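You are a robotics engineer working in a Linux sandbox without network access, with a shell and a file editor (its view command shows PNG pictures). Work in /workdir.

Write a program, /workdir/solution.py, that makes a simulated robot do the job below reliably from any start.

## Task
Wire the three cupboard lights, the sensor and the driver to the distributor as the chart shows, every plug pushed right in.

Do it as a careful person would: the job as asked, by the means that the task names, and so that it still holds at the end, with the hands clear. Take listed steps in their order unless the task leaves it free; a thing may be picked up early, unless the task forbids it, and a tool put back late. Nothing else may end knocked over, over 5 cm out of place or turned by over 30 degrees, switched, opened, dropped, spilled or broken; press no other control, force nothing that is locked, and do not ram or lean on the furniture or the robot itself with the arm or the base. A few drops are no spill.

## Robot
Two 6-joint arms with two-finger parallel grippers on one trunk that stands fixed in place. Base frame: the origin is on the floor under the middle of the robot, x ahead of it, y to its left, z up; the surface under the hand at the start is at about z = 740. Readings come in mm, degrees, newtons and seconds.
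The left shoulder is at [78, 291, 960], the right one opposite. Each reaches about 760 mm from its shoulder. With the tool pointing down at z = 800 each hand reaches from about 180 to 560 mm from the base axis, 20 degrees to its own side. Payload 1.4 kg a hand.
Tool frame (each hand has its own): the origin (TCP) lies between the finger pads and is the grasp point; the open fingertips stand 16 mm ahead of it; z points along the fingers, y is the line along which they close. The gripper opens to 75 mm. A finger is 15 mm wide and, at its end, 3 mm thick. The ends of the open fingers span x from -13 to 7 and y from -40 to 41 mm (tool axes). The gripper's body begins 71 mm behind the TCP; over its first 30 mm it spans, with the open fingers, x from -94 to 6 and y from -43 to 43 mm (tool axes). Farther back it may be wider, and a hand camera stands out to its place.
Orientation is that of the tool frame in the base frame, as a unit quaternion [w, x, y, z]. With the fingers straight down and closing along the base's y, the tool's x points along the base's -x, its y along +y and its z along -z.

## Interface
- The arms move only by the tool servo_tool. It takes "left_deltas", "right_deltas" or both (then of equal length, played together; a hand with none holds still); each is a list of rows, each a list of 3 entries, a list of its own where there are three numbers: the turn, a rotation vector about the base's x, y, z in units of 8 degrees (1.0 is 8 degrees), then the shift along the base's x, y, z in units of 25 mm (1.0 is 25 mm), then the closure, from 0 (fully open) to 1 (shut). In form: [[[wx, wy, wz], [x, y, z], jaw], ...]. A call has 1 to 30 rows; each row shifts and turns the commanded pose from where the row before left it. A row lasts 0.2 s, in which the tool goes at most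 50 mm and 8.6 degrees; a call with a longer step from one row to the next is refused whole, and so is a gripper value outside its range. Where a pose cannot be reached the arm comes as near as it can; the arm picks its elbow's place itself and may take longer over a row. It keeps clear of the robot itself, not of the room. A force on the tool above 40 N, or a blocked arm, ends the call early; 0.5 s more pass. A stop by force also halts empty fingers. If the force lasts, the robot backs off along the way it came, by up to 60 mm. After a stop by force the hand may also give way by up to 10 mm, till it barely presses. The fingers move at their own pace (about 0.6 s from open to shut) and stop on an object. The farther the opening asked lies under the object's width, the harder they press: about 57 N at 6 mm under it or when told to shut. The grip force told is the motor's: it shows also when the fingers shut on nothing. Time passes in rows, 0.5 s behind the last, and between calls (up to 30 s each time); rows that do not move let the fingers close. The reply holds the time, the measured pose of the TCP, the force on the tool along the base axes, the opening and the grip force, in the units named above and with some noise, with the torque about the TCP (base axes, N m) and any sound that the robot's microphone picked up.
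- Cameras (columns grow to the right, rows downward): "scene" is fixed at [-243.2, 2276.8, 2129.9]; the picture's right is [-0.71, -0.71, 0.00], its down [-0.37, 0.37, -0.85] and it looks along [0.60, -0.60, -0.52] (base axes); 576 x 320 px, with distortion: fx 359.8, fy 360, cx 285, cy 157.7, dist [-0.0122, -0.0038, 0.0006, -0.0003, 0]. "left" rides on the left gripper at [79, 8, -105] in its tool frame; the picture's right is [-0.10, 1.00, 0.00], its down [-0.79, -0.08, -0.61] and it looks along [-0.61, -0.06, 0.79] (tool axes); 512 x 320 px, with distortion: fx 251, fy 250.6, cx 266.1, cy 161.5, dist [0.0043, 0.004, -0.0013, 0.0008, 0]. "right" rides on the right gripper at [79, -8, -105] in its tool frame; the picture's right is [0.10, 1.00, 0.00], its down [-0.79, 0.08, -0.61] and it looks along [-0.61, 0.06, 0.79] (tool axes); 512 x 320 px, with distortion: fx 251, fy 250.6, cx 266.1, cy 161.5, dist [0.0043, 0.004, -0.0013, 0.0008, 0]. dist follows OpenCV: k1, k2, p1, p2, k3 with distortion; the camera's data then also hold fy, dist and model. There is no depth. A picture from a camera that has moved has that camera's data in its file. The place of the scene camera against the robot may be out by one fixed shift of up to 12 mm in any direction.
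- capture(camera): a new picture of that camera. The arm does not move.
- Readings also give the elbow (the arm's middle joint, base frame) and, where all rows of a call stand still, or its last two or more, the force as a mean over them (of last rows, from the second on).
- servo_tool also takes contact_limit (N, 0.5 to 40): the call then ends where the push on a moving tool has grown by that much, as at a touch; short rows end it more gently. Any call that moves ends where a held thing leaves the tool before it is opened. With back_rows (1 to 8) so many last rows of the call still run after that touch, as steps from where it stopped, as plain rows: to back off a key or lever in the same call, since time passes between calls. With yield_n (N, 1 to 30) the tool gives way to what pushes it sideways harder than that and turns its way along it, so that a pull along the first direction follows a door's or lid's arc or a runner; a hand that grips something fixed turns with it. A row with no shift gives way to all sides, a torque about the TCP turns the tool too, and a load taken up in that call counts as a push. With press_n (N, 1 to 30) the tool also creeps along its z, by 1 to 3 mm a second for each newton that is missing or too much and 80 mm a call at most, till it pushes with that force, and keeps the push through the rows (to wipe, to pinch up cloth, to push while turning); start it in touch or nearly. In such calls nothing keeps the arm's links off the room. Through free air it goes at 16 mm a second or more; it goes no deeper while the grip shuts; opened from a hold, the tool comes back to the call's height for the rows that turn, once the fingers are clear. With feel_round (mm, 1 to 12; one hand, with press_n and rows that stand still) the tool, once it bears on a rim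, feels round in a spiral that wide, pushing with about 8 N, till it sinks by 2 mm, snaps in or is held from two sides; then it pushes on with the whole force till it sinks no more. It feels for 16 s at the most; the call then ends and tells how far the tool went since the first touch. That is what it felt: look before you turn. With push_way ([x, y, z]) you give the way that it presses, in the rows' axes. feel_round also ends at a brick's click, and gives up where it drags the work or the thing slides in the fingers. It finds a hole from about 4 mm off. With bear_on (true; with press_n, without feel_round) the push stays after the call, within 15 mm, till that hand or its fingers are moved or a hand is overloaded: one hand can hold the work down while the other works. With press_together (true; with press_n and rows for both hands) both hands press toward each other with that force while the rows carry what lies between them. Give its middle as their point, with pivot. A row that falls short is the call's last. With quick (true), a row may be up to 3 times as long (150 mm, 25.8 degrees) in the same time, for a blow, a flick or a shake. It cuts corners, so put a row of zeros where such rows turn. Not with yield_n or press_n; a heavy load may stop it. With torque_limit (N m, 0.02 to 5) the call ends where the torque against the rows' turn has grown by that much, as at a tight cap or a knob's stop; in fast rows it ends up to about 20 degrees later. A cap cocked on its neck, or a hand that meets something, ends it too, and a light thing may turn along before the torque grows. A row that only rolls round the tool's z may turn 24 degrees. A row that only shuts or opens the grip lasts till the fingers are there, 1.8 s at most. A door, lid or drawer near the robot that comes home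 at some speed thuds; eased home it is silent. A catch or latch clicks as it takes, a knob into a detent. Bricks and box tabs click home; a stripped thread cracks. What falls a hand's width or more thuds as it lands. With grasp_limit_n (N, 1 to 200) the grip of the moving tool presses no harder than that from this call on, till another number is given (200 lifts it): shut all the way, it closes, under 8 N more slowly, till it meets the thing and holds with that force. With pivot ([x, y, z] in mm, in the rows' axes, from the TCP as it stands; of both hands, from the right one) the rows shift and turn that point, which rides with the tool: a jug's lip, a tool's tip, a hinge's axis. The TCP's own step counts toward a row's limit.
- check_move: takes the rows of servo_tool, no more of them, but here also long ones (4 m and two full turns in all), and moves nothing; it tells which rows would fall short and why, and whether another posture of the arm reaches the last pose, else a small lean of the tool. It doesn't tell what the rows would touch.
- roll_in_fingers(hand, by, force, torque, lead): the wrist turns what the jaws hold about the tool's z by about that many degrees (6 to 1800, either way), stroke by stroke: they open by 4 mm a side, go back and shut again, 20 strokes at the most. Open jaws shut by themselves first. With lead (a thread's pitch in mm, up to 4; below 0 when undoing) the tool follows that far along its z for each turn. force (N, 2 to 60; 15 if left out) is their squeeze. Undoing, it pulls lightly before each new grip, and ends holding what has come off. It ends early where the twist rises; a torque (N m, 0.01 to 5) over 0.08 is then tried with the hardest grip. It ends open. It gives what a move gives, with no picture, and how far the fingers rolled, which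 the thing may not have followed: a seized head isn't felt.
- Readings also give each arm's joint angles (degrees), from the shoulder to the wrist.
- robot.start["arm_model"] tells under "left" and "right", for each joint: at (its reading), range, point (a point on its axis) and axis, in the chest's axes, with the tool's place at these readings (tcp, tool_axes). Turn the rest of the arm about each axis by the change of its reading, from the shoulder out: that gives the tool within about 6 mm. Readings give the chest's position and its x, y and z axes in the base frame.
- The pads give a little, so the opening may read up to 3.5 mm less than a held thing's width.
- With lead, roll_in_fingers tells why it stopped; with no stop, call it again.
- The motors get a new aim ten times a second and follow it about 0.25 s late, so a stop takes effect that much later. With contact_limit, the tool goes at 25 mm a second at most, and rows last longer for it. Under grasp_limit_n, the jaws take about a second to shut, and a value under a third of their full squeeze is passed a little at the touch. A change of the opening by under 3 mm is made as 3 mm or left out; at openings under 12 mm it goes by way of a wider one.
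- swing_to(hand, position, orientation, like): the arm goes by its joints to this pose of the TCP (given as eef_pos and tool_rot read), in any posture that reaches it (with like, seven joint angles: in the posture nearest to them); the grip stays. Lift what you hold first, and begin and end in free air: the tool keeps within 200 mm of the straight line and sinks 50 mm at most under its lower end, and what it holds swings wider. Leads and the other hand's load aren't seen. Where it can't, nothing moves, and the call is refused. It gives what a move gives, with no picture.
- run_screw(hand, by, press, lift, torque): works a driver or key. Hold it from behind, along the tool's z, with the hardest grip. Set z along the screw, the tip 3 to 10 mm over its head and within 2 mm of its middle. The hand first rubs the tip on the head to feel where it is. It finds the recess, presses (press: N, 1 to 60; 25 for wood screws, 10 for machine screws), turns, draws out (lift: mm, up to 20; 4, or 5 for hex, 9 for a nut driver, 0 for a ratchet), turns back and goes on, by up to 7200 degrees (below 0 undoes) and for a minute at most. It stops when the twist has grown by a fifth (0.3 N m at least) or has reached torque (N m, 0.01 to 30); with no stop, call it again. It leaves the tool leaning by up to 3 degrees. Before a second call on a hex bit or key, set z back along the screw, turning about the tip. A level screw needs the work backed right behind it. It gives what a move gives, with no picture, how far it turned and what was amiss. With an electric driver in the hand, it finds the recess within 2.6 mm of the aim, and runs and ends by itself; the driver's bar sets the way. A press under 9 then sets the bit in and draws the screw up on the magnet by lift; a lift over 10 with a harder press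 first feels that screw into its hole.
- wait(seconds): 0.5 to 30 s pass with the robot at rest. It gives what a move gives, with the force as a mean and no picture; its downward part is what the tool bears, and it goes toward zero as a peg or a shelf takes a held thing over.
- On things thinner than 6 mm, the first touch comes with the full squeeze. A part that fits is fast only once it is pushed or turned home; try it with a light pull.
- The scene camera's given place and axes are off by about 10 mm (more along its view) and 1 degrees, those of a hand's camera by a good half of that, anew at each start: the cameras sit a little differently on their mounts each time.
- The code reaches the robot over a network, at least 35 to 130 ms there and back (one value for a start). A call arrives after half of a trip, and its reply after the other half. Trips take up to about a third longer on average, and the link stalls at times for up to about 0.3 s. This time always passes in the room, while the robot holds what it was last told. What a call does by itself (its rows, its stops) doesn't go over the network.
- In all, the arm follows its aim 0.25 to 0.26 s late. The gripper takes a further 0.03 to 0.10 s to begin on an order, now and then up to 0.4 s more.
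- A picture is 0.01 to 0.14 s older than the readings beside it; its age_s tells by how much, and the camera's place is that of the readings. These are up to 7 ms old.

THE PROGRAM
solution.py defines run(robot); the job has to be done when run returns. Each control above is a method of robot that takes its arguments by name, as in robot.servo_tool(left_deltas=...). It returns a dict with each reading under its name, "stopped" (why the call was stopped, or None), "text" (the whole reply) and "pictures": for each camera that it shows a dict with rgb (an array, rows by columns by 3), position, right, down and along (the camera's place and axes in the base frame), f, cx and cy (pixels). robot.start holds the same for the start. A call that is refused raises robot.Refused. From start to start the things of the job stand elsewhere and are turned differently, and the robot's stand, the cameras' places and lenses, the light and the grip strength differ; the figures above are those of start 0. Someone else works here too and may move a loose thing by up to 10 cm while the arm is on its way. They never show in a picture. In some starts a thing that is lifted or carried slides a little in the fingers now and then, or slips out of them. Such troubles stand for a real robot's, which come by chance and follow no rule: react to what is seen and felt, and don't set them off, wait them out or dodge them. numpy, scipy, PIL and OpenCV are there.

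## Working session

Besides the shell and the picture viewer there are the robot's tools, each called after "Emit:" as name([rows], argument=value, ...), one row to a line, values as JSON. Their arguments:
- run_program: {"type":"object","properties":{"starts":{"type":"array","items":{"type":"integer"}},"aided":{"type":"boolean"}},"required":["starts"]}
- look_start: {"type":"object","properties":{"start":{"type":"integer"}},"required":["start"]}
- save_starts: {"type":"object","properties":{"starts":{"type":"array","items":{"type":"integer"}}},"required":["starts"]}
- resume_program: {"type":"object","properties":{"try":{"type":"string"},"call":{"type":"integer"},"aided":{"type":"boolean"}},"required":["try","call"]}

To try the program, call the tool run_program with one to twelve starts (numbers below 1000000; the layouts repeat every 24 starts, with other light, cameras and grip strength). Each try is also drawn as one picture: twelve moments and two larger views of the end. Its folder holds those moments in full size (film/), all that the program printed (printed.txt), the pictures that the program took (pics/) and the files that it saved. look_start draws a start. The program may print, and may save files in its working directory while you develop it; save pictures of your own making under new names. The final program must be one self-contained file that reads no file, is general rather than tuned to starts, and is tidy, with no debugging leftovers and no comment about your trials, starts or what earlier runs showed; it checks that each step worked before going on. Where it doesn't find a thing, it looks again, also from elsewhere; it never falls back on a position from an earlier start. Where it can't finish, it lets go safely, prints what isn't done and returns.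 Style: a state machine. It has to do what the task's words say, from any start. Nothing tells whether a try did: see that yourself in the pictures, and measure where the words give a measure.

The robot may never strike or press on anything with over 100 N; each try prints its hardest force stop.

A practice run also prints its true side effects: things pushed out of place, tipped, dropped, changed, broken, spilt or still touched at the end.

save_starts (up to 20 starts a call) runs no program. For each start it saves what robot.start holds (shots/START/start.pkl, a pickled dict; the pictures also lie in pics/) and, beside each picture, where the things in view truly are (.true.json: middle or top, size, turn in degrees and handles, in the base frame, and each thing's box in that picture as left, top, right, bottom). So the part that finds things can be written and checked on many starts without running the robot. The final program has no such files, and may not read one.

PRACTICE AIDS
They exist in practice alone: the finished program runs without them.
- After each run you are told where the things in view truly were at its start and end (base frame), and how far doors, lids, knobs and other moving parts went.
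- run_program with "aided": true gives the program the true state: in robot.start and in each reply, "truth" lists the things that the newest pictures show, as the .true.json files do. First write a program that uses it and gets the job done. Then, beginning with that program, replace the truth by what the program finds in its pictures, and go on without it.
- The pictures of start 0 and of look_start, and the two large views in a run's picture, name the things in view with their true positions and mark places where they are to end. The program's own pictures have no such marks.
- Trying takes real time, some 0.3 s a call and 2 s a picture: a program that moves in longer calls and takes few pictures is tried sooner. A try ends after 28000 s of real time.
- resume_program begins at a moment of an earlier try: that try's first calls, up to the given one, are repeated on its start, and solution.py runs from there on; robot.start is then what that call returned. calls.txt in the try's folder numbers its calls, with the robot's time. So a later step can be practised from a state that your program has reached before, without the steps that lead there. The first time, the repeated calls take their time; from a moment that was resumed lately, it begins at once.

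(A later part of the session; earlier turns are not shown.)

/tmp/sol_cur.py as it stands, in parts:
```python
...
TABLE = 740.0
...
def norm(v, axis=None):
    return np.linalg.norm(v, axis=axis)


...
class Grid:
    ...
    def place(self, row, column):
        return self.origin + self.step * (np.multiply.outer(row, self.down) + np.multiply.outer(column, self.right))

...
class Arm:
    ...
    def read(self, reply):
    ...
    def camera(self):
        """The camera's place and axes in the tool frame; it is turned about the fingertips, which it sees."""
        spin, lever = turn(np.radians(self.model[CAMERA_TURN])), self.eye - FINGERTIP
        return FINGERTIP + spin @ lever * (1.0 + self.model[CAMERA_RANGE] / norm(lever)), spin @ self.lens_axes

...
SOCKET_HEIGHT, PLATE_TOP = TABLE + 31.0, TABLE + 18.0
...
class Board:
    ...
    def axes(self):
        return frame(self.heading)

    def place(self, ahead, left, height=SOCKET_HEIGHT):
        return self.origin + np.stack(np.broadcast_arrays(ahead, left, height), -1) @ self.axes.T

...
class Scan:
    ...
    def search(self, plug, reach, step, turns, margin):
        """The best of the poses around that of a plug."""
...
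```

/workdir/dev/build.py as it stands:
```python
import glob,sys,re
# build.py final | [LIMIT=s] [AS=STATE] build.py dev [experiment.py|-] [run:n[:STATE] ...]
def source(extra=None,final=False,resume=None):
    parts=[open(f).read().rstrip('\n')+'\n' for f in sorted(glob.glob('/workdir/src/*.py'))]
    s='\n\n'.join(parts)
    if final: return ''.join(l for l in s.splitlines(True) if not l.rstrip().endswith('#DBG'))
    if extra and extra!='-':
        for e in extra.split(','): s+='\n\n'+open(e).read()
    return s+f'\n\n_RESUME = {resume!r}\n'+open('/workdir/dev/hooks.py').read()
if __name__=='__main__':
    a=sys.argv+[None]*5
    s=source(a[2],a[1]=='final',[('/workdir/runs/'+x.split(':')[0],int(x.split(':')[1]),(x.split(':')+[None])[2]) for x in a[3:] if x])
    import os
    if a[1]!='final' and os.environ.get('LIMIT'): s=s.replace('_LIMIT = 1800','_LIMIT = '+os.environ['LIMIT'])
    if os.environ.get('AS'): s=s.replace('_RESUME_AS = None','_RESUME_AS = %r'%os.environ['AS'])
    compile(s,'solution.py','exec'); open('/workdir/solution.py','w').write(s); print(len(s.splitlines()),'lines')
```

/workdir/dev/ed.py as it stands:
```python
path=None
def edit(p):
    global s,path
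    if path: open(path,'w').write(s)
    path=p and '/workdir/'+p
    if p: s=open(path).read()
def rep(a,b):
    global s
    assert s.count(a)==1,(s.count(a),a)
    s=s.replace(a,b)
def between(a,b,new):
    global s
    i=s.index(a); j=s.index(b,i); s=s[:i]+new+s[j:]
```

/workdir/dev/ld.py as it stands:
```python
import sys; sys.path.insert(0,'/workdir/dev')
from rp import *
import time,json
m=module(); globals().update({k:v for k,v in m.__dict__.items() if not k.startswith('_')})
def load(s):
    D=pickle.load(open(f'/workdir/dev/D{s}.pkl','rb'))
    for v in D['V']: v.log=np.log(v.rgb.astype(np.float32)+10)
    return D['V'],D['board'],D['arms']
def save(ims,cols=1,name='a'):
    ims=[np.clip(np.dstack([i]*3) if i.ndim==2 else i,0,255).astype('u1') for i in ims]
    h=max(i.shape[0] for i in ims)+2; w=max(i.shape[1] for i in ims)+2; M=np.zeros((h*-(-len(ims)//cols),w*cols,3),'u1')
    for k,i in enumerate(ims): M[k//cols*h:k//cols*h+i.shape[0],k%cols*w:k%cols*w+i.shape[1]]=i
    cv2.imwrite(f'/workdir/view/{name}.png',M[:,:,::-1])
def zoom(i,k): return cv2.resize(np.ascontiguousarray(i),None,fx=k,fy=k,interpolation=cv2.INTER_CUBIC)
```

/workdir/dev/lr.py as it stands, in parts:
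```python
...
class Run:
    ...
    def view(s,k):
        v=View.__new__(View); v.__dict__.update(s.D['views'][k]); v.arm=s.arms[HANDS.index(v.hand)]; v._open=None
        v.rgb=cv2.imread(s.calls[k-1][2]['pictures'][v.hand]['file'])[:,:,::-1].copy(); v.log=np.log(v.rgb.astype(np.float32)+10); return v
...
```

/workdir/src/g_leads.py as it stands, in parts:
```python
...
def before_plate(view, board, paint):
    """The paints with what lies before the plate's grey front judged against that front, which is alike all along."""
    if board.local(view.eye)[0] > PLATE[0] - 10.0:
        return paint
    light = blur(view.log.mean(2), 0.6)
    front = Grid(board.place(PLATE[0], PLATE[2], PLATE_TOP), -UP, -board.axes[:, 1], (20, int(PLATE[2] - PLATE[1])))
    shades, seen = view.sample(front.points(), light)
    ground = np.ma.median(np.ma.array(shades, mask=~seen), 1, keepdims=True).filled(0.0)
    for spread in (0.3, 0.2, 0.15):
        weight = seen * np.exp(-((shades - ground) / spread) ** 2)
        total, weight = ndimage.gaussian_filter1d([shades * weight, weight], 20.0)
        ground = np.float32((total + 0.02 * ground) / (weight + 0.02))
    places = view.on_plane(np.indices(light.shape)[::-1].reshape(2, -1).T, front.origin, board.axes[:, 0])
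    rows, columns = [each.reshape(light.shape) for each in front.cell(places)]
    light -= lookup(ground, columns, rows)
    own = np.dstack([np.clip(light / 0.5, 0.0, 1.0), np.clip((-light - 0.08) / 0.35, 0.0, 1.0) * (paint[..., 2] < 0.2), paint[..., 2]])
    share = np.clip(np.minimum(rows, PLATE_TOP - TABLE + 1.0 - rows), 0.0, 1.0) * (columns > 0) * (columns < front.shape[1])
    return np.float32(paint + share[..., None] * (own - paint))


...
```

```bash
cd /workdir; cat src/j_wiring.py src/i_outlines.py src/e_board.py src/f_chart.py
```

```text
# ----------------------------------------------------------------------------------------------------------------
# The wiring: which plugs belong to one lead, and which socket each of them is to go to
# ----------------------------------------------------------------------------------------------------------------

LEAST_FIT = {WHITE: 0.8, BLACK: 0.55, RED: 0.95}
# One piece of the work: an end, the socket that it goes to, and the same for its lead's other end (None at the driver).
Step = collections.namedtuple("Step", "end socket other other_socket")


class End:
    """One end of a lead: its plug as last seen, or the socket that it sits in."""

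    def __init__(self, colour):
        self.colour, self.plug, self.socket, self.step = colour, None, None, None
        self.in_sight, self.snapped, self.droop = False, False, DROOP
        self.handled, self.misses, self.reseats, self.failures = 0, 0, 0, collections.Counter()

    def see(self, plug):
        """Takes a new sighting of the plug, weighing its direction against the one that was known."""
        if self.plug and norm(self.plug.centre - plug.centre) < 30.0:
            plug.surety += 0.6 * self.plug.surety * (plug.axes[:, 0] @ self.plug.axes[:, 0])
        self.plug, self.in_sight = plug if plug.surety >= 0 else plug.reversed(), True


def pairings(items):
    """All ways to split the items into pairs."""
    if not items:
        yield []
    for k in range(1, len(items)):
        for rest in pairings(items[1:k] + items[k + 1:]):
            yield [(items[0], items[k])] + rest


class Wiring:
    """What is known of the five leads."""

    def __init__(self, board, chart):
        self.board = board
        self.circuits = sorted(((TERMINALS[chart[lamp]], lamp) for lamp in LAMPS), reverse=True)
        self.ends = [End(colour) for colour in [WHITE] * 6 + [BLACK] * 2 + [RED]]
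        self.misfit = np.full((6, 6), 0.5 * WORST_MISFIT)

    def loose(self, colour=None):
        return [end for end in self.ends if end.socket is None and colour in (None, end.colour)]

    def seated(self):
        return [end for end in self.ends if end.socket is not None]

    def unseat(self, end):
        print(f"A {end.colour} plug has come out of its socket.")
        note("OUT", end.socket)  #DBG
        end.plug, end.socket = Plug(end.colour, self.board.place(-60.0, end.socket, TABLE), np.eye(3)), None
        end.snapped, end.reseats = False, 0

    def update(self, scan, is_empty):
        """Recognises the loose plugs in a new scan and follows the white cables between them.

        One plug too many on the table may have been pulled out: is_empty looks at the socket that an end was put in.
        """
        for colour in COLOURS:
            found = [plug for plug in scan.plugs(colour) if plug.fit > LEAST_FIT[colour]]
            for end in self.seated():
                if end.colour == colour and len(found) > len(self.loose(colour)):
                    if scan.tail(seat(self.board, colour, end.socket)) < 0.0 and is_empty(end):
                        self.unseat(end)
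            ends = self.loose(colour)
            note("scan", colour, len(ends), [(self.board.local(p.centre)[:2].round().tolist(), round(p.heading), round(float(p.fit), 1), round(float(p.surety), 1)) for p in found[:len(ends) + 1]])  #DBG
            found = found[:len(ends)]
            moved = [[math.sqrt(norm(end.plug.centre - plug.centre) + 0.5 * min(abs(wrap(end.plug.heading - plug.heading)), 60.0))
                      if end.plug else 9.0 for plug in found] for end in ends]
            for end in ends:
                end.in_sight = False
            for row, column in zip(*optimize.linear_sum_assignment(np.reshape(moved, (len(ends), len(found))))):
                ends[row].see(found[column])
        seen = [k for k, end in enumerate(self.ends[:6]) if end.socket is None and end.in_sight]
        if len(seen) > 1:
            misfits = scan.misfits([self.ends[k].plug for k in seen])
            traced = misfits.min(1) < 0.6 * WORST_MISFIT
            self.misfit[np.ix_(seen, seen)] += 0.5 * (traced | traced[:, None]) * (misfits - self.misfit[np.ix_(seen, seen)])

    def where(self, end):
        """Where an end is, as (ahead, left)."""
        if end.socket is not None:
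            return vec(0.0, end.socket)
        return self.board.local(end.plug.centre)[:2] if end.plug else vec(TABLE_FRONT, 0.0)

    def share_out(self, leads, circuits):
        """Gives each circuit a lead, as a step for each of its ends; empty if the seated ends do not allow it.

        The leads that lie nearer to the board get the earlier circuits, so that none ends under those wired before it.
        """
        options = []
        for order, flips in itertools.product(itertools.permutations(leads), itertools.product((1, -1), repeat=len(leads))):
            shares = [[Step(lead[::flip][k], circuit[k], lead[::flip][1 - k], circuit[1 - k]) for k in (0, 1)]
                      for lead, flip, circuit in zip(order, flips, circuits)]
            if all(step.end.socket in (None, step.socket) for share in shares for step in share):
                options.append((sum(rank * self.where(step.end)[0] + (self.where(step.end)[1] - step.socket) ** 2 / 5000.0
                                    for rank, share in enumerate(shares) for step in share), shares))
        return min(options, key=lambda option: option[0], default=(math.inf, []))[1]

    def steps(self):
        """The steps that are left, in their order, and by how much the white plugs' pairing beats the next best.

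        The lights' terminals go first, from the left, and then the lights, from the right: so no lead has to be
        carried over one that lies on it. The sensor follows, and the driver is last.
        """
        options = []
        for pairs in pairings(list(range(6))):
            shares = self.share_out([[self.ends[k] for k in pair] for pair in pairs], self.circuits)
            if shares:
                options.append((sum(self.misfit[pair] for pair in pairs), shares))
        (cost, lights), (next_cost, _), *_ = sorted(options + [(math.inf, [])], key=lambda option: option[0])
        terminals, lamps = zip(*lights)
        steps = [*terminals, *sorted(lamps, key=lambda step: step.socket),
                 *self.share_out([self.ends[6:8]], [(TERMINALS["S"], SENSOR)])[0],
                 Step(self.ends[8], TERMINALS["IN"], None, DRIVER)]
        return [step for step in steps if step.end.socket is None], next_cost - cost

    def is_in_the_way(self, step, first):
        """Whether a step's plug would be covered or shut out from its socket by the cable of the first step."""
        ahead, left = self.where(step.end)
        if step.end in (first.end, first.other) or not step.end.in_sight or step.end.handled > 1:
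            return False
        if step.end.colour == WHITE:
            return ahead > ARCH and abs(left - first.socket) < 40.0
        enclosed = (step.socket - first.socket) * (step.socket - first.other_socket) < 0
        return enclosed and (left - first.socket) * np.sign(step.socket - first.socket) < 35.0
# ----------------------------------------------------------------------------------------------------------------
# A plug's outline against the table tells how it sits in the fingers, or in its socket
# ----------------------------------------------------------------------------------------------------------------

DROOP = 4.0  # the cable mostly props a lying plug's tail up by about this angle


def paint_of(view, board, colour):
    return np.ascontiguousarray(paints(view, board)[..., COLOURS.index(colour)])


def shade_of(view, board, colour):
    """Like the plug's paint, but a white plug also shows where the fingers' shadow falls on it."""
    paint = paint_of(view, board, colour)
    return np.maximum(paint, greyness(relief_of(view, board)[0])) if colour == WHITE else paint


def sit_in_hand(views, board, grip, colour):
    """The held plug's pitch and rise against the grip, from views in which only the background differs.

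    The camera looks along the plug from behind and above. Points in the plug's upright plane are complex numbers.
    """
    view, paint = views[0], np.min([shade_of(each, board, colour) for each in views], 0)
    axes = view.tool @ grip.tool.T
    plug = Plug(colour, view.tcp - axes @ grip.tcp, axes)
    eye = complex(*((view.eye - plug.centre) @ axes)[::2])
    pitch, rise = [each.ravel() for each in np.meshgrid(np.arange(-32.0, 29.0), np.arange(-5.0, 8.0, 0.25))]
    lefts = np.arange(-4.5, 4.6, 1.0)
    height = np.full(len(lefts), HALF_WIDTH) if view.gap < 15.0 else math.sqrt(2.0) * HALF_WIDTH - np.abs(lefts)
    corners = np.array([along * (HALF_LENGTH - 0.4) + 1j * up * (height - 0.4) for along in (-1, 1) for up in (-1, 1)])
    rays = corners * np.exp(1j * np.radians(pitch))[:, None, None] + 1j * rise[:, None, None] - eye

    def steps(way):
        """The fall of the paint across the upper (1) or the lower (-1) edge, for each pose and each column."""
        edge = np.take_along_axis(rays, (way * np.angle(-rays / eye)).argmax(1)[:, None], 1)[:, 0]
        inner, outer = [eye + edge * (1.0 + 1j * way * offset / np.abs(edge)) for offset in (-1.0, 1.0)]
        return np.subtract(*[lookup(paint, *view.project(plug.place(p.real, lefts, p.imag))) for p in (inner, outer)])

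    fit = steps(1).mean(1) + np.sort(steps(-1), 1)[:, -3:].mean(1)
    best = (fit - 0.03 * (((pitch + DROOP) / 10.0) ** 2 + ((rise + pitch / 5.0 - height.max() + HALF_WIDTH) / 2.5) ** 2)).argmax()
    note("in hand", pitch[best], rise[best], steps(1).mean(1)[best].round(2), fit[best].round(2), view.gap, "|", *grip.tcp, *grip.tool.ravel())  #DBG
    return pitch[best], rise[best]


def sit_in_socket(view, board, colour, socket):
    """How far a plug stands out of its socket by the place of its rear and tail; infinite if it is not there."""
    grid = board.plan(-8.0, socket + 18.0, SOCKET_HEIGHT - 0.5 * HALF_WIDTH, (96, 73), 0.5)
    paint, seen = view.sample(grid.points(), paint_of(view, board, colour))
    behind, aside = np.meshgrid(np.arange(-8.0, 12.0, 0.5), np.arange(-10.0, 10.1, 0.5), indexing="ij")
    shape = np.abs(aside) < np.interp(behind, (-0.1, 0.1, TAIL, TAIL + 0.1), (HALF_WIDTH, 4.0, 2.7, CABLE_RADIUS))
    fits = cv2.matchTemplate(paint * seen, blur(shape.astype(np.float32), 1.5), cv2.TM_CCOEFF_NORMED).max(1)
    note("in socket", colour, socket, 16.0 + 0.5 * fits.argmax() - 2 * HALF_LENGTH, fits.max().round(2))  #DBG
    return 16.0 + 0.5 * fits.argmax() - 2 * HALF_LENGTH if fits.max() > 0.6 else math.inf
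# ----------------------------------------------------------------------------------------------------------------
# The board. Its frame: ahead of the boxes' faces, to the left of the distributor's middle, and height
# ----------------------------------------------------------------------------------------------------------------

SOCKET_HEIGHT, PLATE_TOP = TABLE + 31.0, TABLE + 18.0
PLATE = (-4.0, -276.0, 344.0)  # front, right end, left end
LAMPS = (297.0, 213.0, -223.0)
SENSOR, DRIVER = 139.0, -144.0
TERMINALS = {"S": 80.0, "1": 48.0, "2": 16.0, "3": -16.0, "4": -48.0, "IN": -80.0}
# Each box as (middle, width, depth, brightness).
BOXES = [(left, 70, 80, 0.55) for left in LAMPS] + [(SENSOR, 50, 50, -0.4), (0, 200, 56, 1.0), (DRIVER, 60, 110, 1.0)]
BACK_WALL = 112.0  # the chart and other tall things stand behind this


def mosaic(views, points, image_of=lambda view: view.log, sharpness=4.0, least=0.0):
    """What the views show at these points, the near and steep ones counting most, and how well each point is seen."""
    total, weights, best = 0.0, 1e-12, 0.0
    for view in views:
        values, seen = view.sample(points, image_of(view))
        offset = view.eye - points
        quality = seen * np.maximum(200.0 * offset[..., 2] / (offset ** 2).sum(-1), 0.0)
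        weight = (quality > least) * quality ** sharpness
        total, weights, best = total + values * weight[..., None], weights + weight, np.maximum(best, quality)
    return (total / weights[..., None]).astype(np.float32), best


def colourfulness(log_rgb):
    return norm(log_rgb - log_rgb.mean(-1, keepdims=True), -1)


class Board:
    """Where the plate with the lamps, the sensor, the distributor and the driver lies."""

    def __init__(self, origin, heading):
        self.origin, self.heading = vec(origin[:2], 0.0), heading

    @property
    def axes(self):
        return frame(self.heading)

    def place(self, ahead, left, height=SOCKET_HEIGHT):
        return self.origin + np.stack(np.broadcast_arrays(ahead, left, height), -1) @ self.axes.T

    def local(self, points):
        return (points - self.origin) @ self.axes

    def plan(self, ahead, left, height, shape, step=1.0):
        """A level raster, seen from the robot, that starts at this far left corner."""
        return Grid(self.place(ahead, left, height), -self.axes[:, 0], -self.axes[:, 1], shape, step)

    @staticmethod
    def pattern(step):
        """The tops of the boxes as (brightness, colourfulness), from 84 mm ahead and 340 mm left."""
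        ahead, left = np.meshgrid(84 - np.arange(0, 88, step), 340 - np.arange(0, 604, step), indexing="ij")
        picture = np.zeros(ahead.shape + (2,), np.float32)
        picture[..., 0] = 0.3
        for middle, width, depth, brightness in BOXES:
            picture[(abs(left - middle) < width / 2) & (ahead > 0) & (ahead < depth), 0] = brightness
        for middle in LAMPS:
            picture[np.hypot(left - middle, ahead - 52) < 25, 0] = 1.1
            picture[(abs(left - middle) < 28) & (abs(ahead - 12.5) < 8.5), 1] = 0.8
        return picture

    @classmethod
    def find(cls, views):
        """The board where the pattern of its boxes fits best, and how well it fits (1 at the most)."""
        best = (-1.0, cls((450.0, 0.0), 0.0))
        for step, turns, depth, width in ((6.0, np.arange(-60, 61, 3.0), 400, 800), (2.0, np.arange(-3, 3.1, 0.5), 100, 360)):
            pattern, around = blur(cls.pattern(step), 0.7), best[1]
            for heading in around.heading + turns:
                grid = cls(around.origin, heading).plan(depth + 20, width + 30, BOX_TOP,
                                                        (int(2 * depth / step) - 2, int(2 * width / step)), step)
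                colour, quality = mosaic(views, grid.points())
                picture = np.dstack([colour.mean(2), 2.0 * np.minimum(colourfulness(colour), 0.4)])
                picture[quality == 0] = np.median(picture[quality > 0], 0) if quality.any() else 0.0
                fits = np.nan_to_num(cv2.matchTemplate(blur(picture, 0.7), pattern, cv2.TM_CCOEFF_NORMED))
                row, column = np.unravel_index(fits.argmax(), fits.shape)
                if fits.max() > best[0] or best[1] is around:
                    best = (fits.max(), cls(grid.place(row + 84 / step, column + 340 / step), heading))
        return best[1], best[0]

    def sight(self, view, left, reach):
        """Where the view shows the open socket that is expected here, as (left, height) on the faces, or None."""
        step, half = 0.5, int((reach + 7) / 0.5)
        offsets = step * np.arange(-half, half + 1)
        colour, seen = view.sample(self.place(0.0, left + offsets, SOCKET_HEIGHT + offsets[:, None]))
        grey = colour.mean(2)
        distance = np.hypot(offsets, offsets[:, None])
        usable = shrink(seen, 7) & (distance <= reach)
        if not usable.any():
            return None
        weight = seen.astype(np.float32)
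        depth = np.where(usable, masked_blur(grey, weight, 7.0) - masked_blur(grey, weight, 2.5), -1.0)
        row, column = np.unravel_index(depth.argmax(), depth.shape)
        around = np.hypot(offsets - offsets[column], offsets[:, None] - offsets[row])
        rim = grey[seen & (around > 4.5) & (around < 6.5)]
        contrast = np.median(rim) - grey[row, column]
        if contrast < 0.2 or np.percentile(rim, 90) - np.percentile(rim, 10) > 0.6 * contrast:
            return None
        mass = np.maximum(np.median(rim) - 0.4 * contrast - grey, 0.0) * (around < 5.0)
        if (mass[~shrink(seen, 1)] > 0).any():
            return None
        return np.array([left + (mass * offsets).sum() / mass.sum(),
                         SOCKET_HEIGHT + (mass * offsets[:, None]).sum() / mass.sum()])

    def sightings(self, view, sockets, reach):
        """(socket, where it is seen) for those of these sockets that the view shows near and square enough."""
        eye = self.local(view.eye)
        near = [left for left in sockets if 0.55 * norm(eye - [0, left, SOCKET_HEIGHT]) < -eye[0] < 290]
        return [(left, seen) for left in near if (seen := self.sight(view, left, reach)) is not None]

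    def refine(self, views, sockets):
        """Moves the board to where its sockets are seen. Returns how many sightings agree."""
        agree = 0
        for reach in (8.0, 5.0, 3.0):
            rows, errors = [], []
            for view in views:
                eye = self.local(view.eye)
                for left, seen in self.sightings(view, sockets, reach):
                    slope = (eye[1:] - seen) / -eye[0]
                    rows += [[slope[0], 1.0, -slope[0] * left, 0.0], [slope[1], 0.0, -slope[1] * left, 1.0]]
                    errors += list(seen - [left, SOCKET_HEIGHT])
            if len(errors) < 12:
                return 0
            rows, errors, weight = np.array(rows), np.array(errors), np.ones(len(errors))
            for _ in range(6):
                shift = np.linalg.solve(rows.T * weight @ rows + np.diag([0.01, 0.01, 500.0, 4.0]),
                                        rows.T * weight @ errors)
                weight = 1.0 / (1.0 + (errors - rows @ shift) ** 2)
            self.origin, self.heading = self.place(shift[0], shift[1], 0.0), self.heading + math.degrees(shift[2])
            agree = int((weight > 0.4).sum() // 2)
            note("board", self.origin, round(self.heading, 2), shift, len(errors) // 2, agree, (1.48 * np.median(abs(errors - rows @ shift))).round(2))  #DBG
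        return agree

    def clearance(self, points):
        """How far each point is from the table, the board and the things behind it."""
        ahead, left, height = np.moveaxis(self.local(points), -1, 0)
        beside = np.maximum(np.maximum(left - PLATE[2], PLATE[1] - left), 0.0)

        def outside(front, top):
            gaps = np.stack([front - ahead, height - top, np.where(beside > 0, beside, -np.inf)])
            return np.where(gaps.max(0) > 0, norm(np.maximum(gaps, 0.0), 0), gaps.max(0))

        return np.minimum.reduce([height - TABLE, BACK_WALL - ahead, outside(PLATE[0], PLATE_TOP),
                                  outside(0.0, BOX_TOP), outside(25.0, BOX_TOP + 6.0)])
# ----------------------------------------------------------------------------------------------------------------
# The chart: five rows, each a coloured label, a line, a dot and the name of a terminal
# ----------------------------------------------------------------------------------------------------------------

CHART_FOOT, CHART_LEAN = 138.0, 33.0
DIGITS = "1234"


def tint(log_rgb, paper):
    """The typical colour of some pixels against that of white paper, without their brightness."""
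    colour = np.median(log_rgb, 0) - paper
    return colour - colour.mean()


def find_dots(ink):
    """The (row, column) of the chart's five dots in a picture of it at 1 mm a pixel, or None."""
    above, below = [np.roll(blur(ink, 1.5), shift, 0) for shift in (-14, 14)]
    dots = cv2.dilate(cv2.erode(ink, disc(4)) - np.maximum(above, below), disc(2))
    best, found = 0.15, None
    for pitch, slant in itertools.product(np.arange(40.0, 51.0), np.arange(-6.0, 7.0)):
        offsets = np.outer(np.arange(-2, 3), (pitch, slant)).astype(int)
        weakest = np.min([np.roll(dots, -offset, (0, 1)) for offset in offsets], 0)[105:-105, 250:-60]
        if weakest.max() > best:
            best, found = weakest.max(), offsets + np.unravel_index(weakest.argmax(), weakest.shape) + (105, 250)
    return found


def read_digit(window, prints):
    """The digit whose print on the distributor looks like this part of the chart, or None."""
    likeness = [max(cv2.matchTemplate(window, cv2.resize(digit, None, fx=scale, fy=scale), cv2.TM_CCOEFF_NORMED).max()
                    for scale in (0.62, 0.68, 0.74)) for digit in prints]
    second, first = np.sort(likeness)[-2:]
    note("   digit", np.round(likeness, 2))  #DBG
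    return DIGITS[np.argmax(likeness)] if first > 0.7 and first > second + 0.05 else None


def read_chart(view, board, views):
    """The terminal for each lamp as this view shows the chart, or None. The other views show the boxes' tops."""
    up = board.axes @ frame(0.0, 90.0 - CHART_LEAN)[:, 0]
    grid = Grid(board.place(CHART_FOOT, 540.0, TABLE) + 350.0 * up, -up, -board.axes[:, 1], (380, 520))
    colour, seen = view.sample(grid.points())
    grey = colour.mean(2)
    ink = (blur(cv2.dilate(grey, disc(14)), 5.0) - grey) * seen
    dots = find_dots(ink)
    if dots is None:
        return None
    along = np.arange(-140.0, -25.0)
    slope = max(np.arange(-0.15, 0.15, 0.005), key=lambda rise: lookup(
        blur(ink, 1.5), dots[:, 1:] + along, dots[:, :1] + rise * along).mean())
    paper = np.median(np.vstack([colour[row - 15:row + 15, column + 50:column + 70].reshape(-1, 3)
                                 for row, column in dots[:3]]), 0)
    along, across = np.meshgrid(np.arange(-250, -160), np.arange(-13, 14))
    labels = []
    for row, column in dots:
        cells = ((row + slope * along + across).astype(int).clip(0, len(grey) - 1), (column + along).clip(0))
        labels.append(tint(colour[cells][seen[cells]], paper) if seen[cells].mean() > 0.25 else np.zeros(3))

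    def top(ahead, left, shape):
        return mosaic(views, board.plan(ahead, left, BOX_TOP + 1.0, shape, 0.5).points(), sharpness=16.0)[0]

    prints = [top(34.0, TERMINALS[digit] + 11.0, (56, 44)).mean(2) for digit in DIGITS]
    white = np.median(top(54.0, 90.0, (100, 360)).reshape(-1, 3), 0)
    wiring = {}
    for lamp in LAMPS:
        label = tint(top(20.0, lamp + 26.0, (30, 104)).reshape(-1, 3), white)
        alike = [each @ label / (max(norm(each), 0.12) * max(norm(label), 0.1)) for each in labels]
        note("   lamp", lamp, np.round(alike, 2), label)  #DBG
        row, column = dots[np.argmax(alike)]
        window = np.s_[max(row - 26, 0):row + 27, column + 8:column + 54]
        if max(alike) < 0.75 or seen[window].mean() < 0.95:
            return None
        wiring[lamp] = read_digit(grey[window], prints)
    return wiring if len(set(wiring.values()) - {None}) == len(LAMPS) else None
```

```bash
cd /workdir; cat dev/t45.py; cat /tmp/near.txt; cat dev/t38.py; cat dev/lr.py; cat dev/dry.py
```

```text
exec(open('/workdir/dev/lr.py').read())
out=[]
for a in sys.argv[1:]:
    n,c=a.split(':'); R=Run(n); c=int(c); k=max(j for j in R.D['views'] if j<=c); v=R.view(k)
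    l=[l for l in R.log if '] plan ' in l and int(l[1:].split()[0])<=c][-1]; g=re.search(r'plan (\w+) \[ *([-\d.]+) +([-\d.]+) *\] (-?\d+)',l)
    p=Plug(g[1],R.board.place(float(g[2]),float(g[3]),TABLE+6.5),frame(float(g[4]))); W=50; K=2.5
    u,w=map(int,v.project(p.centre)); off=(u-W,w-35); S=Scan([v],R.board); P0=paints(v,R.board); P1=S.paints[v]; ims=[]
    for P in (None,P0,P1):
        im=np.ascontiguousarray(zoom((255*(v.rgb/255)**.7 if P is None else P[...,[2,0,1]]*230)[w-35:w+35,u-W:u+W].astype('f4'),K).clip(0,255).astype('u1'))
        if P is not None:
            S.paints[v]=P; q=S.plugs(p.colour,p.centre,45.)[0]; outline(im,v,q,(255,255,0),K,off); print(a,R.board.local(q.centre)[:2].round(1),round(q.heading),round(q.fit,2),end=' | ')
        ims.append(im[::-1,::-1])
    print(); out.append(np.hstack(ims))
save(out,2,'a')
025_start100:387
025_start103:95
025_start103:161
025_start105:395
025_start107:120
025_start109:396
025_start110:91
025_start110:520
025_start112:129
025_start112:196
025_start112:431
025_start113:95
025_start98:120
025_start99:89
028_start120:93
028_start124:182
028_start124:395
028_start128:91
028_start128:390
028_start132:92
028_start132:561
028_start140:101
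028_start140:190
028_start140:483
028_start141:94
028_start142:396
"""t38.py RUN.. : plug fits with and without bridging, over all scans and close looks"""
exec(open('/workdir/dev/lr.py').read())
plain=m.paints
def bridged(view,board,r=6):
    found=plain(view,board).astype('f4'); pos=np.maximum(found,0)
    cover=np.clip(cv2.dilate(pos.sum(2,keepdims=True)-pos,disc(1))/0.5,0,1)
    return found+cover*(cv2.morphologyEx(found,cv2.MORPH_CLOSE,disc(r))-found)
if __name__=='__main__':
  for n in sys.argv[1:]:
    R=Run(n); need={}
    for l in R.log:
        if '] scan ' in l: t=l.split('] scan ')[1].split(); need[int(l[1:].split()[0]),t[0]]=int(t[1])
    G=R.states('SCAN')
    for g in G[::int(os.environ.get('E',2))]:
        vs=[R.view(k) for k in g]; res={}
        for nm,f in (('a',plain),('b',bridged)):
            m.paints=f; S=Scan(vs,R.board)
            for c in COLOURS:
                k=need.get((g[-1],c),0); F=[p.fit for p in S.plugs(c)]+[0]*8
                res[nm,c]=(F[k-1] if k else 9,F[k])
        print(n[-3:],g[-1],'  '.join(f"{c[0]} {res['a',c][0]:.2f}/{res['a',c][1]:.2f}>{res['b',c][0]:.2f}/{res['b',c][1]:.2f}" for c in COLOURS),flush=True)
"""lr: R=Run(name): .board .arms .view(call) .groups() of consecutive scans"""
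exec(open('/workdir/dev/ld.py').read())
import re
class Run:
    def __init__(s,name):
        s.d='/workdir/runs/'+name; s.name=name; s.start,s.calls=m._history(s.d); s.D=pickle.load(open(s.d+'/views.pkl','rb')); s.board=Board(*s.D['board'])
        s.arms=[Arm(s.start,h) for h in HANDS]
        for a in s.arms: a.__dict__.update(s.D['arms'][a.hand]); a.model=m._long(a.model)
        s.log=open(s.d+'/log.txt').read().splitlines()
    def view(s,k):
        v=View.__new__(View); v.__dict__.update(s.D['views'][k]); v.arm=s.arms[HANDS.index(v.hand)]; v._open=None
        v.rgb=cv2.imread(s.calls[k-1][2]['pictures'][v.hand]['file'])[:,:,::-1].copy(); v.log=np.log(v.rgb.astype(np.float32)+10); return v
    def states(s,name):
        """lists of capture calls within each visit of that state"""
        marks=[(int(l[1:].split()[0]),l.split('== ')[1].strip()) for l in s.log if '] == ' in l]+[(10**6,'')]
        return [g for (a,n),(b,_) in zip(marks,marks[1:]) if n==name and (g:=[k for k in s.D['views'] if a<k<=b])]
def outline(im,v,p,colour,k=1,off=(0,0)):
    pts=np.column_stack(v.project(p.place(*BODY.T))); pts=(pts-off+.5)*k-.5
    for i,j in itertools.combinations(range(8),2):
        if (BODY[i]!=BODY[j]).sum()==1 and (BODY[i,2]>0 or BODY[j,2]>0): cv2.line(im,np.int32(pts[i]*8),np.int32(pts[j]*8),colour,1,cv2.LINE_AA,3)
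    a=(np.column_stack(v.project(p.place(np.array([13,13+PIN[p.colour]]))))-off+.5)*k-.5; cv2.line(im,np.int32(a[0]*8),np.int32(a[1]*8),colour,1,cv2.LINE_AA,3)
"""dry.py run n : thaws a snapshot with the current code and runs until the first call"""
import sys,types; sys.path.insert(0,'/workdir/dev'); import build
m=types.ModuleType('sol'); exec(compile(build.source(),'cur','exec'),m.__dict__)
d='/workdir/runs/'+sys.argv[1]; n=int(sys.argv[2]); rec=m._Rec(None,(d,n)); job,name=m._thaw(rec,d,n,(sys.argv+[None])[3])
try: job.run(m.State[name])
except m._End: pass
print('\n'.join(m._LOG))
```

```bash
cd /workdir; for a in "028_start120 432" "028_start121 326" "028_start141 422"; do python3 dev/build.py dev - >/dev/null; timeout 200 python3 dev/dry.py $a 2>&1 | tail -3 | cut -c1-300; done; cat src/a_geometry.py
```

```text
[432 706s] margin 118.39807212691073 [69. 69. 69.  9. 69. 69.  7. 68. 63. 69. 68.  9. 68. 69. 68.]
[432 706s] plan white [-228. -230.] -41 to -223.0 right cost 6.1 z [-0.17364818  0.         -0.98480775]   along -7 roll 0.0 goal ([-168.0, -230.0], -41)
[432 706s] == INSPECT
[326 532s] margin 102.98205369748467 [61. 66.  8. 68. 68. 61. 61. 61. 12. 66. 12. 66. 65. 68. 66.]
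[326 532s] plan white [-225. -222.] -36 to -223.0 right cost 6.0 z [-0.17364818  0.         -0.98480775]   along -7 roll 0.0 goal ([-185.0, -202.0], -36)
[326 532s] == INSPECT
[422 693s] margin 121.93675329263505 [69. 69. 70.  4. 53. 69.  7. 69. 69. 69. 69. 10. 70. 69. 70.]
[422 693s] plan white [-226. -193.] -32 to -223.0 right cost 6.0 z [-0.17364818  0.         -0.98480775]   along -7 roll 0.0 goal ([-166.0, -193.0], -32)
[422 693s] == INSPECT
"""Wires three cupboard lights, a sensor and a driver to a distributor, as the chart behind them shows."""

import collections
import enum
import functools
import itertools
import math

import cv2
import numpy as np
from scipy import ndimage, optimize, sparse
from scipy.sparse import csgraph

# ----------------------------------------------------------------------------------------------------------------
# Geometry and pictures (mm; angles in degrees unless they are rotation vectors)
# ----------------------------------------------------------------------------------------------------------------

TABLE = 740.0
UP = np.array([0.0, 0.0, 1.0])
HANDS = ("left", "right")


def vec(*parts):
    return np.hstack(parts).astype(float)


def norm(v, axis=None):
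    return np.linalg.norm(v, axis=axis)


def wrap(angle):
    return (angle + 180.0) % 360.0 - 180.0


def heading_of(v):
    return math.degrees(math.atan2(v[1], v[0]))


def level(heading):
    """The level unit vector with that heading."""
    return np.array([math.cos(math.radians(heading)), math.sin(math.radians(heading)), 0.0])


def skew(v):
    v = np.asarray(v, float)
    m = np.zeros(v.shape[:-1] + (3, 3))
    m[..., 0, 1], m[..., 0, 2], m[..., 1, 2] = -v[..., 2], v[..., 1], -v[..., 0]
    return m - np.swapaxes(m, -1, -2)


def turn(rotvec):
    return cv2.Rodrigues(np.asarray(rotvec, float))[0]


def rotvec_of(rot):
    sine = 0.5 * np.array([rot[2, 1] - rot[1, 2], rot[0, 2] - rot[2, 0], rot[1, 0] - rot[0, 1]])
    if np.trace(rot) > 2.9:
        return sine * (1.0 + sine @ sine / 6.0)
    return cv2.Rodrigues(rot)[0].ravel()


def nearest_rotation(m):
    u, _, vt = np.linalg.svd(np.asarray(m, float))
    return u @ vt


def from_quaternion(q):
    q = np.asarray(q, float) / norm(q)
    k = skew(q[1:])
    return np.eye(3) + 2.0 * q[0] * k + 2.0 * k @ k


def frame(heading, pitch=0.0, roll=0.0):
    """Axes of a thing that points along heading, its nose raised by pitch, its top leaning to the right by roll."""
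    heading, pitch, roll = np.radians([heading, pitch, roll])
    return turn([0, 0, heading]) @ turn([0, -pitch, 0]) @ turn([roll, 0, 0])


def tool_axes(heading, tilt=0.0, roll=0.0):
    """The tool's axes with the camera behind it and the fingers slanting forward from straight down by tilt."""
    return frame(heading, 0.0, roll) @ frame(0.0, tilt) @ np.diag([-1.0, 1.0, -1.0])


def blur(image, sigma):
    return cv2.GaussianBlur(image, (0, 0), sigma)


def masked_blur(image, weight, sigma):
    total = blur(weight, sigma) + 1e-4
    if image.ndim == 3:
        weight, total = weight[..., None], total[..., None]
    return blur(image * weight, sigma) / total


def disc(radius):
    return cv2.getStructuringElement(cv2.MORPH_ELLIPSE, (2 * radius + 1, 2 * radius + 1))


def grow(mask, radius):
    return cv2.dilate(mask.astype(np.uint8), disc(radius)) > 0


def shrink(mask, radius):
    return cv2.erode(mask.astype(np.uint8), disc(radius)) > 0


def lookup(image, u, v):
    """Bilinear samples of an image at any number of places."""
    shape, count = np.shape(u), np.size(u)
    padded = np.zeros((2, -(-count // 1024) * 1024), np.float32)
    padded[0, :count], padded[1, :count] = np.ravel(u), np.ravel(v)
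    values = cv2.remap(image, *padded.reshape(2, -1, 1024), cv2.INTER_LINEAR, borderMode=cv2.BORDER_REPLICATE)
    return values.reshape((-1,) + image.shape[2:])[:count].reshape(shape + image.shape[2:])


class Grid:
    """A raster on a plane: cell [row, column] lies at origin + step * (row * down + column * right)."""

    def __init__(self, origin, down, right, shape, step=1.0):
        self.origin, self.down, self.right = vec(origin), vec(down), vec(right)
        self.shape, self.step = shape, step

    def place(self, row, column):
        return self.origin + self.step * (np.multiply.outer(row, self.down) + np.multiply.outer(column, self.right))

    def points(self):
        return self.place(*np.indices(self.shape))

    def cell(self, points):
        offset = (points - self.origin) / self.step
        return offset @ self.down, offset @ self.right


# The finger as (z, front x, thickness) in the tool frame, from its end to the gripper's body.
FINGER = ((16.0, -5.5, 2.5), (-12.0, -31.0, 7.5), (-36.0, -53.0, 16.0), (-52.0, -80.0, 22.0), (-62.0, -94.0, 22.0))
FINGER_BACK = 6.5
FINGERTIP = np.array([FINGER_BACK, 0.0, FINGER[0][0]])


def finger_slices(gap):
    """The corners of the convex pieces of both fingers and of the gripper's body, in the tool frame."""
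    pieces = [np.array([(x, side * (gap / 2 + y), z) for z, front, thick in pair
                        for x in (front, FINGER_BACK) for y in (0.0, thick)])
              for side in (-1, 1) for pair in zip(FINGER, FINGER[1:])]
    half = max(45.0, gap / 2 + 22.0)
    return pieces + [np.array(list(itertools.product((-94.0, 7.0), (-half, half), (-57.0, -80.0))))]


class View:
    """A picture of a hand's camera with the arm's posture and the best estimate of where the camera was."""

    def __init__(self, picture, arm):
        self.arm, self.gap, self.posture = arm, arm.gap, arm.posture()
        self.rgb = np.ascontiguousarray(picture["rgb"])
        self.log = np.log(self.rgb.astype(np.float32) + 10.0)
        self.lens = np.array([[picture["f"], 0, picture["cx"]], [0, picture.get("fy", picture["f"]), picture["cy"]],
                              [0, 0, 1.0]])
        self.dist = vec(picture.get("dist", np.zeros(5)))
        self.slack = np.zeros(6)
        self.update()

    def update(self):
        """Places the tool and the camera by the arm's model and this picture's own correction."""
        tcp, axes = self.arm.true_pose(self.posture)
        eye, lens_axes = self.arm.camera()
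        spin = turn(self.slack[3:])
        self.tool = spin @ axes
        self.eye, self.axes = tcp + axes @ eye + self.slack[:3], self.tool @ lens_axes
        self.tcp = self.eye - self.tool @ eye
        self._open = None

    def project(self, points):
        local = (points - self.eye) @ self.axes
        depth = np.maximum(local[..., 2], 1.0)
        x, y = np.clip(local[..., 0] / depth, -3, 3), np.clip(local[..., 1] / depth, -3, 3)
        k1, k2, p1, p2, k3 = self.dist
        r2 = np.minimum(x * x + y * y, 2.0)
        radial = 1 + r2 * (k1 + r2 * (k2 + r2 * k3))
        u = self.lens[0, 0] * (x * radial + 2 * p1 * x * y + p2 * (r2 + 2 * x * x)) + self.lens[0, 2]
        v = self.lens[1, 1] * (y * radial + p1 * (r2 + 2 * y * y) + 2 * p2 * x * y) + self.lens[1, 2]
        return np.where(local[..., 2] > 1.0, u, -1e3), v

    def undistort(self, pixels):
        return cv2.undistortPoints(np.reshape(pixels, (-1, 1, 2)).astype(float), self.lens, self.dist).reshape(-1, 2)

    def on_plane(self, pixels, point, normal=UP):
        """Where the rays through these pixels meet a plane."""
        flat = self.undistort(pixels)
        rays = np.c_[flat, np.ones(len(flat))] @ self.axes.T
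        return self.eye + rays * (((point - self.eye) @ normal) / (rays @ normal))[:, None]

    def hand_mask(self):
        mask = np.zeros(self.rgb.shape[:2], np.uint8)
        for piece in finger_slices(self.gap):
            corners = np.column_stack(self.project(self.tcp + piece @ self.tool.T))
            cv2.fillConvexPoly(mask, cv2.convexHull(np.round(corners * 8).astype(np.int32)), 1, shift=3)
        return mask

    def open_mask(self):
        """1 where the picture shows the room and 0 on the hand itself and at the rim."""
        if self._open is None:
            self._open = (~grow(self.hand_mask(), self.arm.hand_margin)).astype(np.float32)
            self._open[[0, -1]] = self._open[:, [0, 1, -1]] = 0.0
        return self._open

    def sample(self, points, image=None):
        """The colours (logarithmic, unless another image is given) at these points and whether they are in view."""
        u, v = self.project(points)
        return lookup(self.log if image is None else image, u, v), lookup(self.open_mask(), u, v) > 0.99


def greenness(log_rgb):
    return log_rgb[..., 1] - 0.5 * (log_rgb[..., 0] + log_rgb[..., 2])
```

```bash
cd /workdir; cat > /tmp/a.py <<'E'
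exec(open('/workdir/dev/lr.py').read())
for a in open('/tmp/near.txt').read().split():
    n,c=a.split(':'); R=Run(n); c=int(c); k=max(j for j in R.D['views'] if j<=c); v=R.view(k)
    l=[l for l in R.log if '] plan ' in l and int(l[1:].split()[0])<=c][-1]; g=re.search(r'plan (\w+) \[ *([-\d.]+) +([-\d.]+) *\] (-?\d+)',l)
    p=R.board.place(-4,float(g[3]),TABLE+6.5); d=(p-v.eye)@R.board.axes; d/=norm(d)
    print(a,g[1],g[2],g[3],g[4],d.round(2))
E
python3 /tmp/a.py
```

```text
025_start100:387 white -20. 254. 101 [ 0.16 -0.43 -0.89]
025_start103:95 black -12. -85. -80 [ 0.47  0.02 -0.88]
025_start103:161 black -24. -112. -89 [ 0.19 -0.5  -0.85]
025_start105:395 white -6. 421. 61 [ 0.2   0.37 -0.9 ]
025_start107:120 white -20. -114. -135 [ 0.07  0.44 -0.9 ]
025_start109:396 white -11. 171. 90 [ 0.47 -0.02 -0.88]
025_start110:91 black -15. -93. -76 [ 0.16 -0.6  -0.78]
025_start110:520 white -14. 363. 76 [ 0.19  0.4  -0.9 ]
025_start112:129 white -16. -70. -89 [ 0.48  0.01 -0.88]
025_start112:196 white -21. -182. -60 [ 0.29 -0.38 -0.88]
025_start112:431 white -4. 431. 75 [ 0.12  0.41 -0.9 ]
025_start113:95 black -16. -103. -82 [ 0.37 -0.51 -0.77]
025_start98:120 black -13. -48. -76 [ 0.46  0.1  -0.88]
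025_start99:89 black -19. -32. -108 [ 0.64 -0.05 -0.77]
028_start120:93 black -20. -13. -92 [ 0.63 -0.11 -0.77]
028_start124:182 white -24. -184. -85 [ 0.12 -0.43 -0.89]
028_start124:395 white -19. 253. 97 [ 0.15 -0.43 -0.89]
028_start128:91 black -17. 8. -82 [ 0.12 -0.44 -0.89]
028_start128:390 white -19. 323. 99 [ 0.01  0.44 -0.9 ]
028_start132:92 black -21. -66. -89 [ 0.65  0.09 -0.76]
028_start132:561 black -20. 130. 49 [ 0.39  0.28 -0.88]
028_start140:101 black -23. -62. -94 [ 0.1  -0.62 -0.78]
028_start140:190 white -14. -156. -74 [ 0.47  0.11 -0.88]
028_start140:483 black -24. 302. 38 [ 0.43  0.25 -0.87]
028_start141:94 black -18. -145. -79 [ 0.29 -0.71 -0.64]
028_start142:396 black -24. 315. 36 [ 0.44  0.26 -0.86]
```

```bash
cd /workdir; cat > /tmp/e.py <<'E'
exec(open('/workdir/dev/ed.py').read())
edit('src/g_leads.py')
rep("""    share = np.clip(np.minimum(rows, PLATE_TOP - TABLE + 1.0 - rows), 0.0, 1.0) * (columns > 0) * (columns < front.shape[1])
""","""    rays = ((places - view.eye) @ board.axes[:, :2]).reshape(light.shape + (2,))
    share = np.clip(np.minimum(rows, PLATE_TOP - TABLE + 1.0 - rows), 0.0, 1.0) * (columns > 0) * (columns < front.shape[1])
    share *= np.clip((rays[..., 0] / norm(rays, 2) - 0.5) / 0.25, 0.0, 1.0)
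""")
rep('''"""The paints with what lies before the plate's grey front judged against that front, which is alike all along."""''','''"""The paints with what lies before the plate's grey front judged against that front, where it faces the camera."""''')
edit(None)
E
python3 /tmp/e.py; python3 dev/t45.py $(cat /tmp/near.txt) | sed 's/ | /  |  /'
```

```text
025_start100:387 [-20. 254.] 101 1.73  |  025_start100:387 [-20. 254.] 101 1.73 | 
025_start103:95 [-11.6 -85.1] -82 0.9  |  025_start103:95 [-10. -87.] -89 1.61 | 
025_start103:161 [ -23.5 -111.5] -89 1.67  |  025_start103:161 [ -23.5 -111.5] -89 1.67 | 
025_start105:395 [ -6. 421.] 61 2.06  |  025_start105:395 [ -6. 421.] 61 2.06 | 
025_start107:120 [ -20.  -113.9] -135 1.65  |  025_start107:120 [ -20.  -113.9] -135 1.65 | 
025_start109:396 [-11. 171.] 90 1.66  |  025_start109:396 [-10.5 171. ] 92 1.94 | 
025_start110:91 [-14.5 -92.4] -74 1.44  |  025_start110:91 [-14.5 -92.4] -74 1.44 | 
025_start110:520 [-14.4 363.1] 75 2.1  |  025_start110:520 [-14.4 363.1] 75 2.1 | 
025_start112:129 [-16. -70.] -89 1.64  |  025_start112:129 [-15. -70.] -89 1.87 | 
025_start112:196 [ -21. -182.] -60 2.0  |  025_start112:196 [ -21. -182.] -60 2.0 | 
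025_start112:431 [ -4.5 431.1] 75 2.12  |  025_start112:431 [ -4.5 431.1] 75 2.12 | 
025_start113:95 [ -16.2 -102.7] -83 1.46  |  025_start113:95 [ -15.9 -102.9] -83 1.46 | 
025_start98:120 [-12.9 -48.5] -76 1.07  |  025_start98:120 [-11.7 -49.1] -80 1.51 | 
025_start99:89 [-18.5 -31.6] -107 0.76  |  025_start99:89 [-14.5 -32.5] -85 1.33 | 
028_start120:93 [-20. -13.] -92 0.91  |  028_start120:93 [-14.  -13.9] -89 1.58 | 
028_start124:182 [ -24.5 -183. ] -86 1.89  |  028_start124:182 [ -24.5 -183. ] -86 1.89 | 
028_start124:395 [-19.6 253.4] 99 1.72  |  028_start124:395 [-19.6 253.4] 99 1.72 | 
028_start128:91 [-16.7   8. ] -81 1.59  |  028_start128:91 [-16.7   8. ] -81 1.59 | 
028_start128:390 [-18.9 322.5] 99 1.98  |  028_start128:390 [-18.9 322.5] 99 1.98 | 
028_start132:92 [-18.4 -68. ] 108 0.75  |  028_start132:92 [-14.9 -77.2] -88 1.53 | 
028_start132:561 [-29.8 164.6] -1 1.56  |  028_start132:561 [-29.8 164.6] -1 1.56 | 
028_start140:101 [-22.5 -61.5] -94 1.37  |  028_start140:101 [-22.5 -61.5] -94 1.37 | 
028_start140:190 [ -14.  -156.2] -75 1.36  |  028_start140:190 [ -13.6 -156.3] -76 1.58 | 
028_start140:483 [-23.9 302. ] 40 1.65  |  028_start140:483 [-23.9 301.6] 38 1.6 | 
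028_start141:94 [ -17.5 -144.5] -78 1.58  |  028_start141:94 [ -17.5 -144.5] -78 1.58 | 
028_start142:396 [-24. 315.] 36 1.7  |  028_start142:396 [-24.3 315.4] 38 1.64 | 
```

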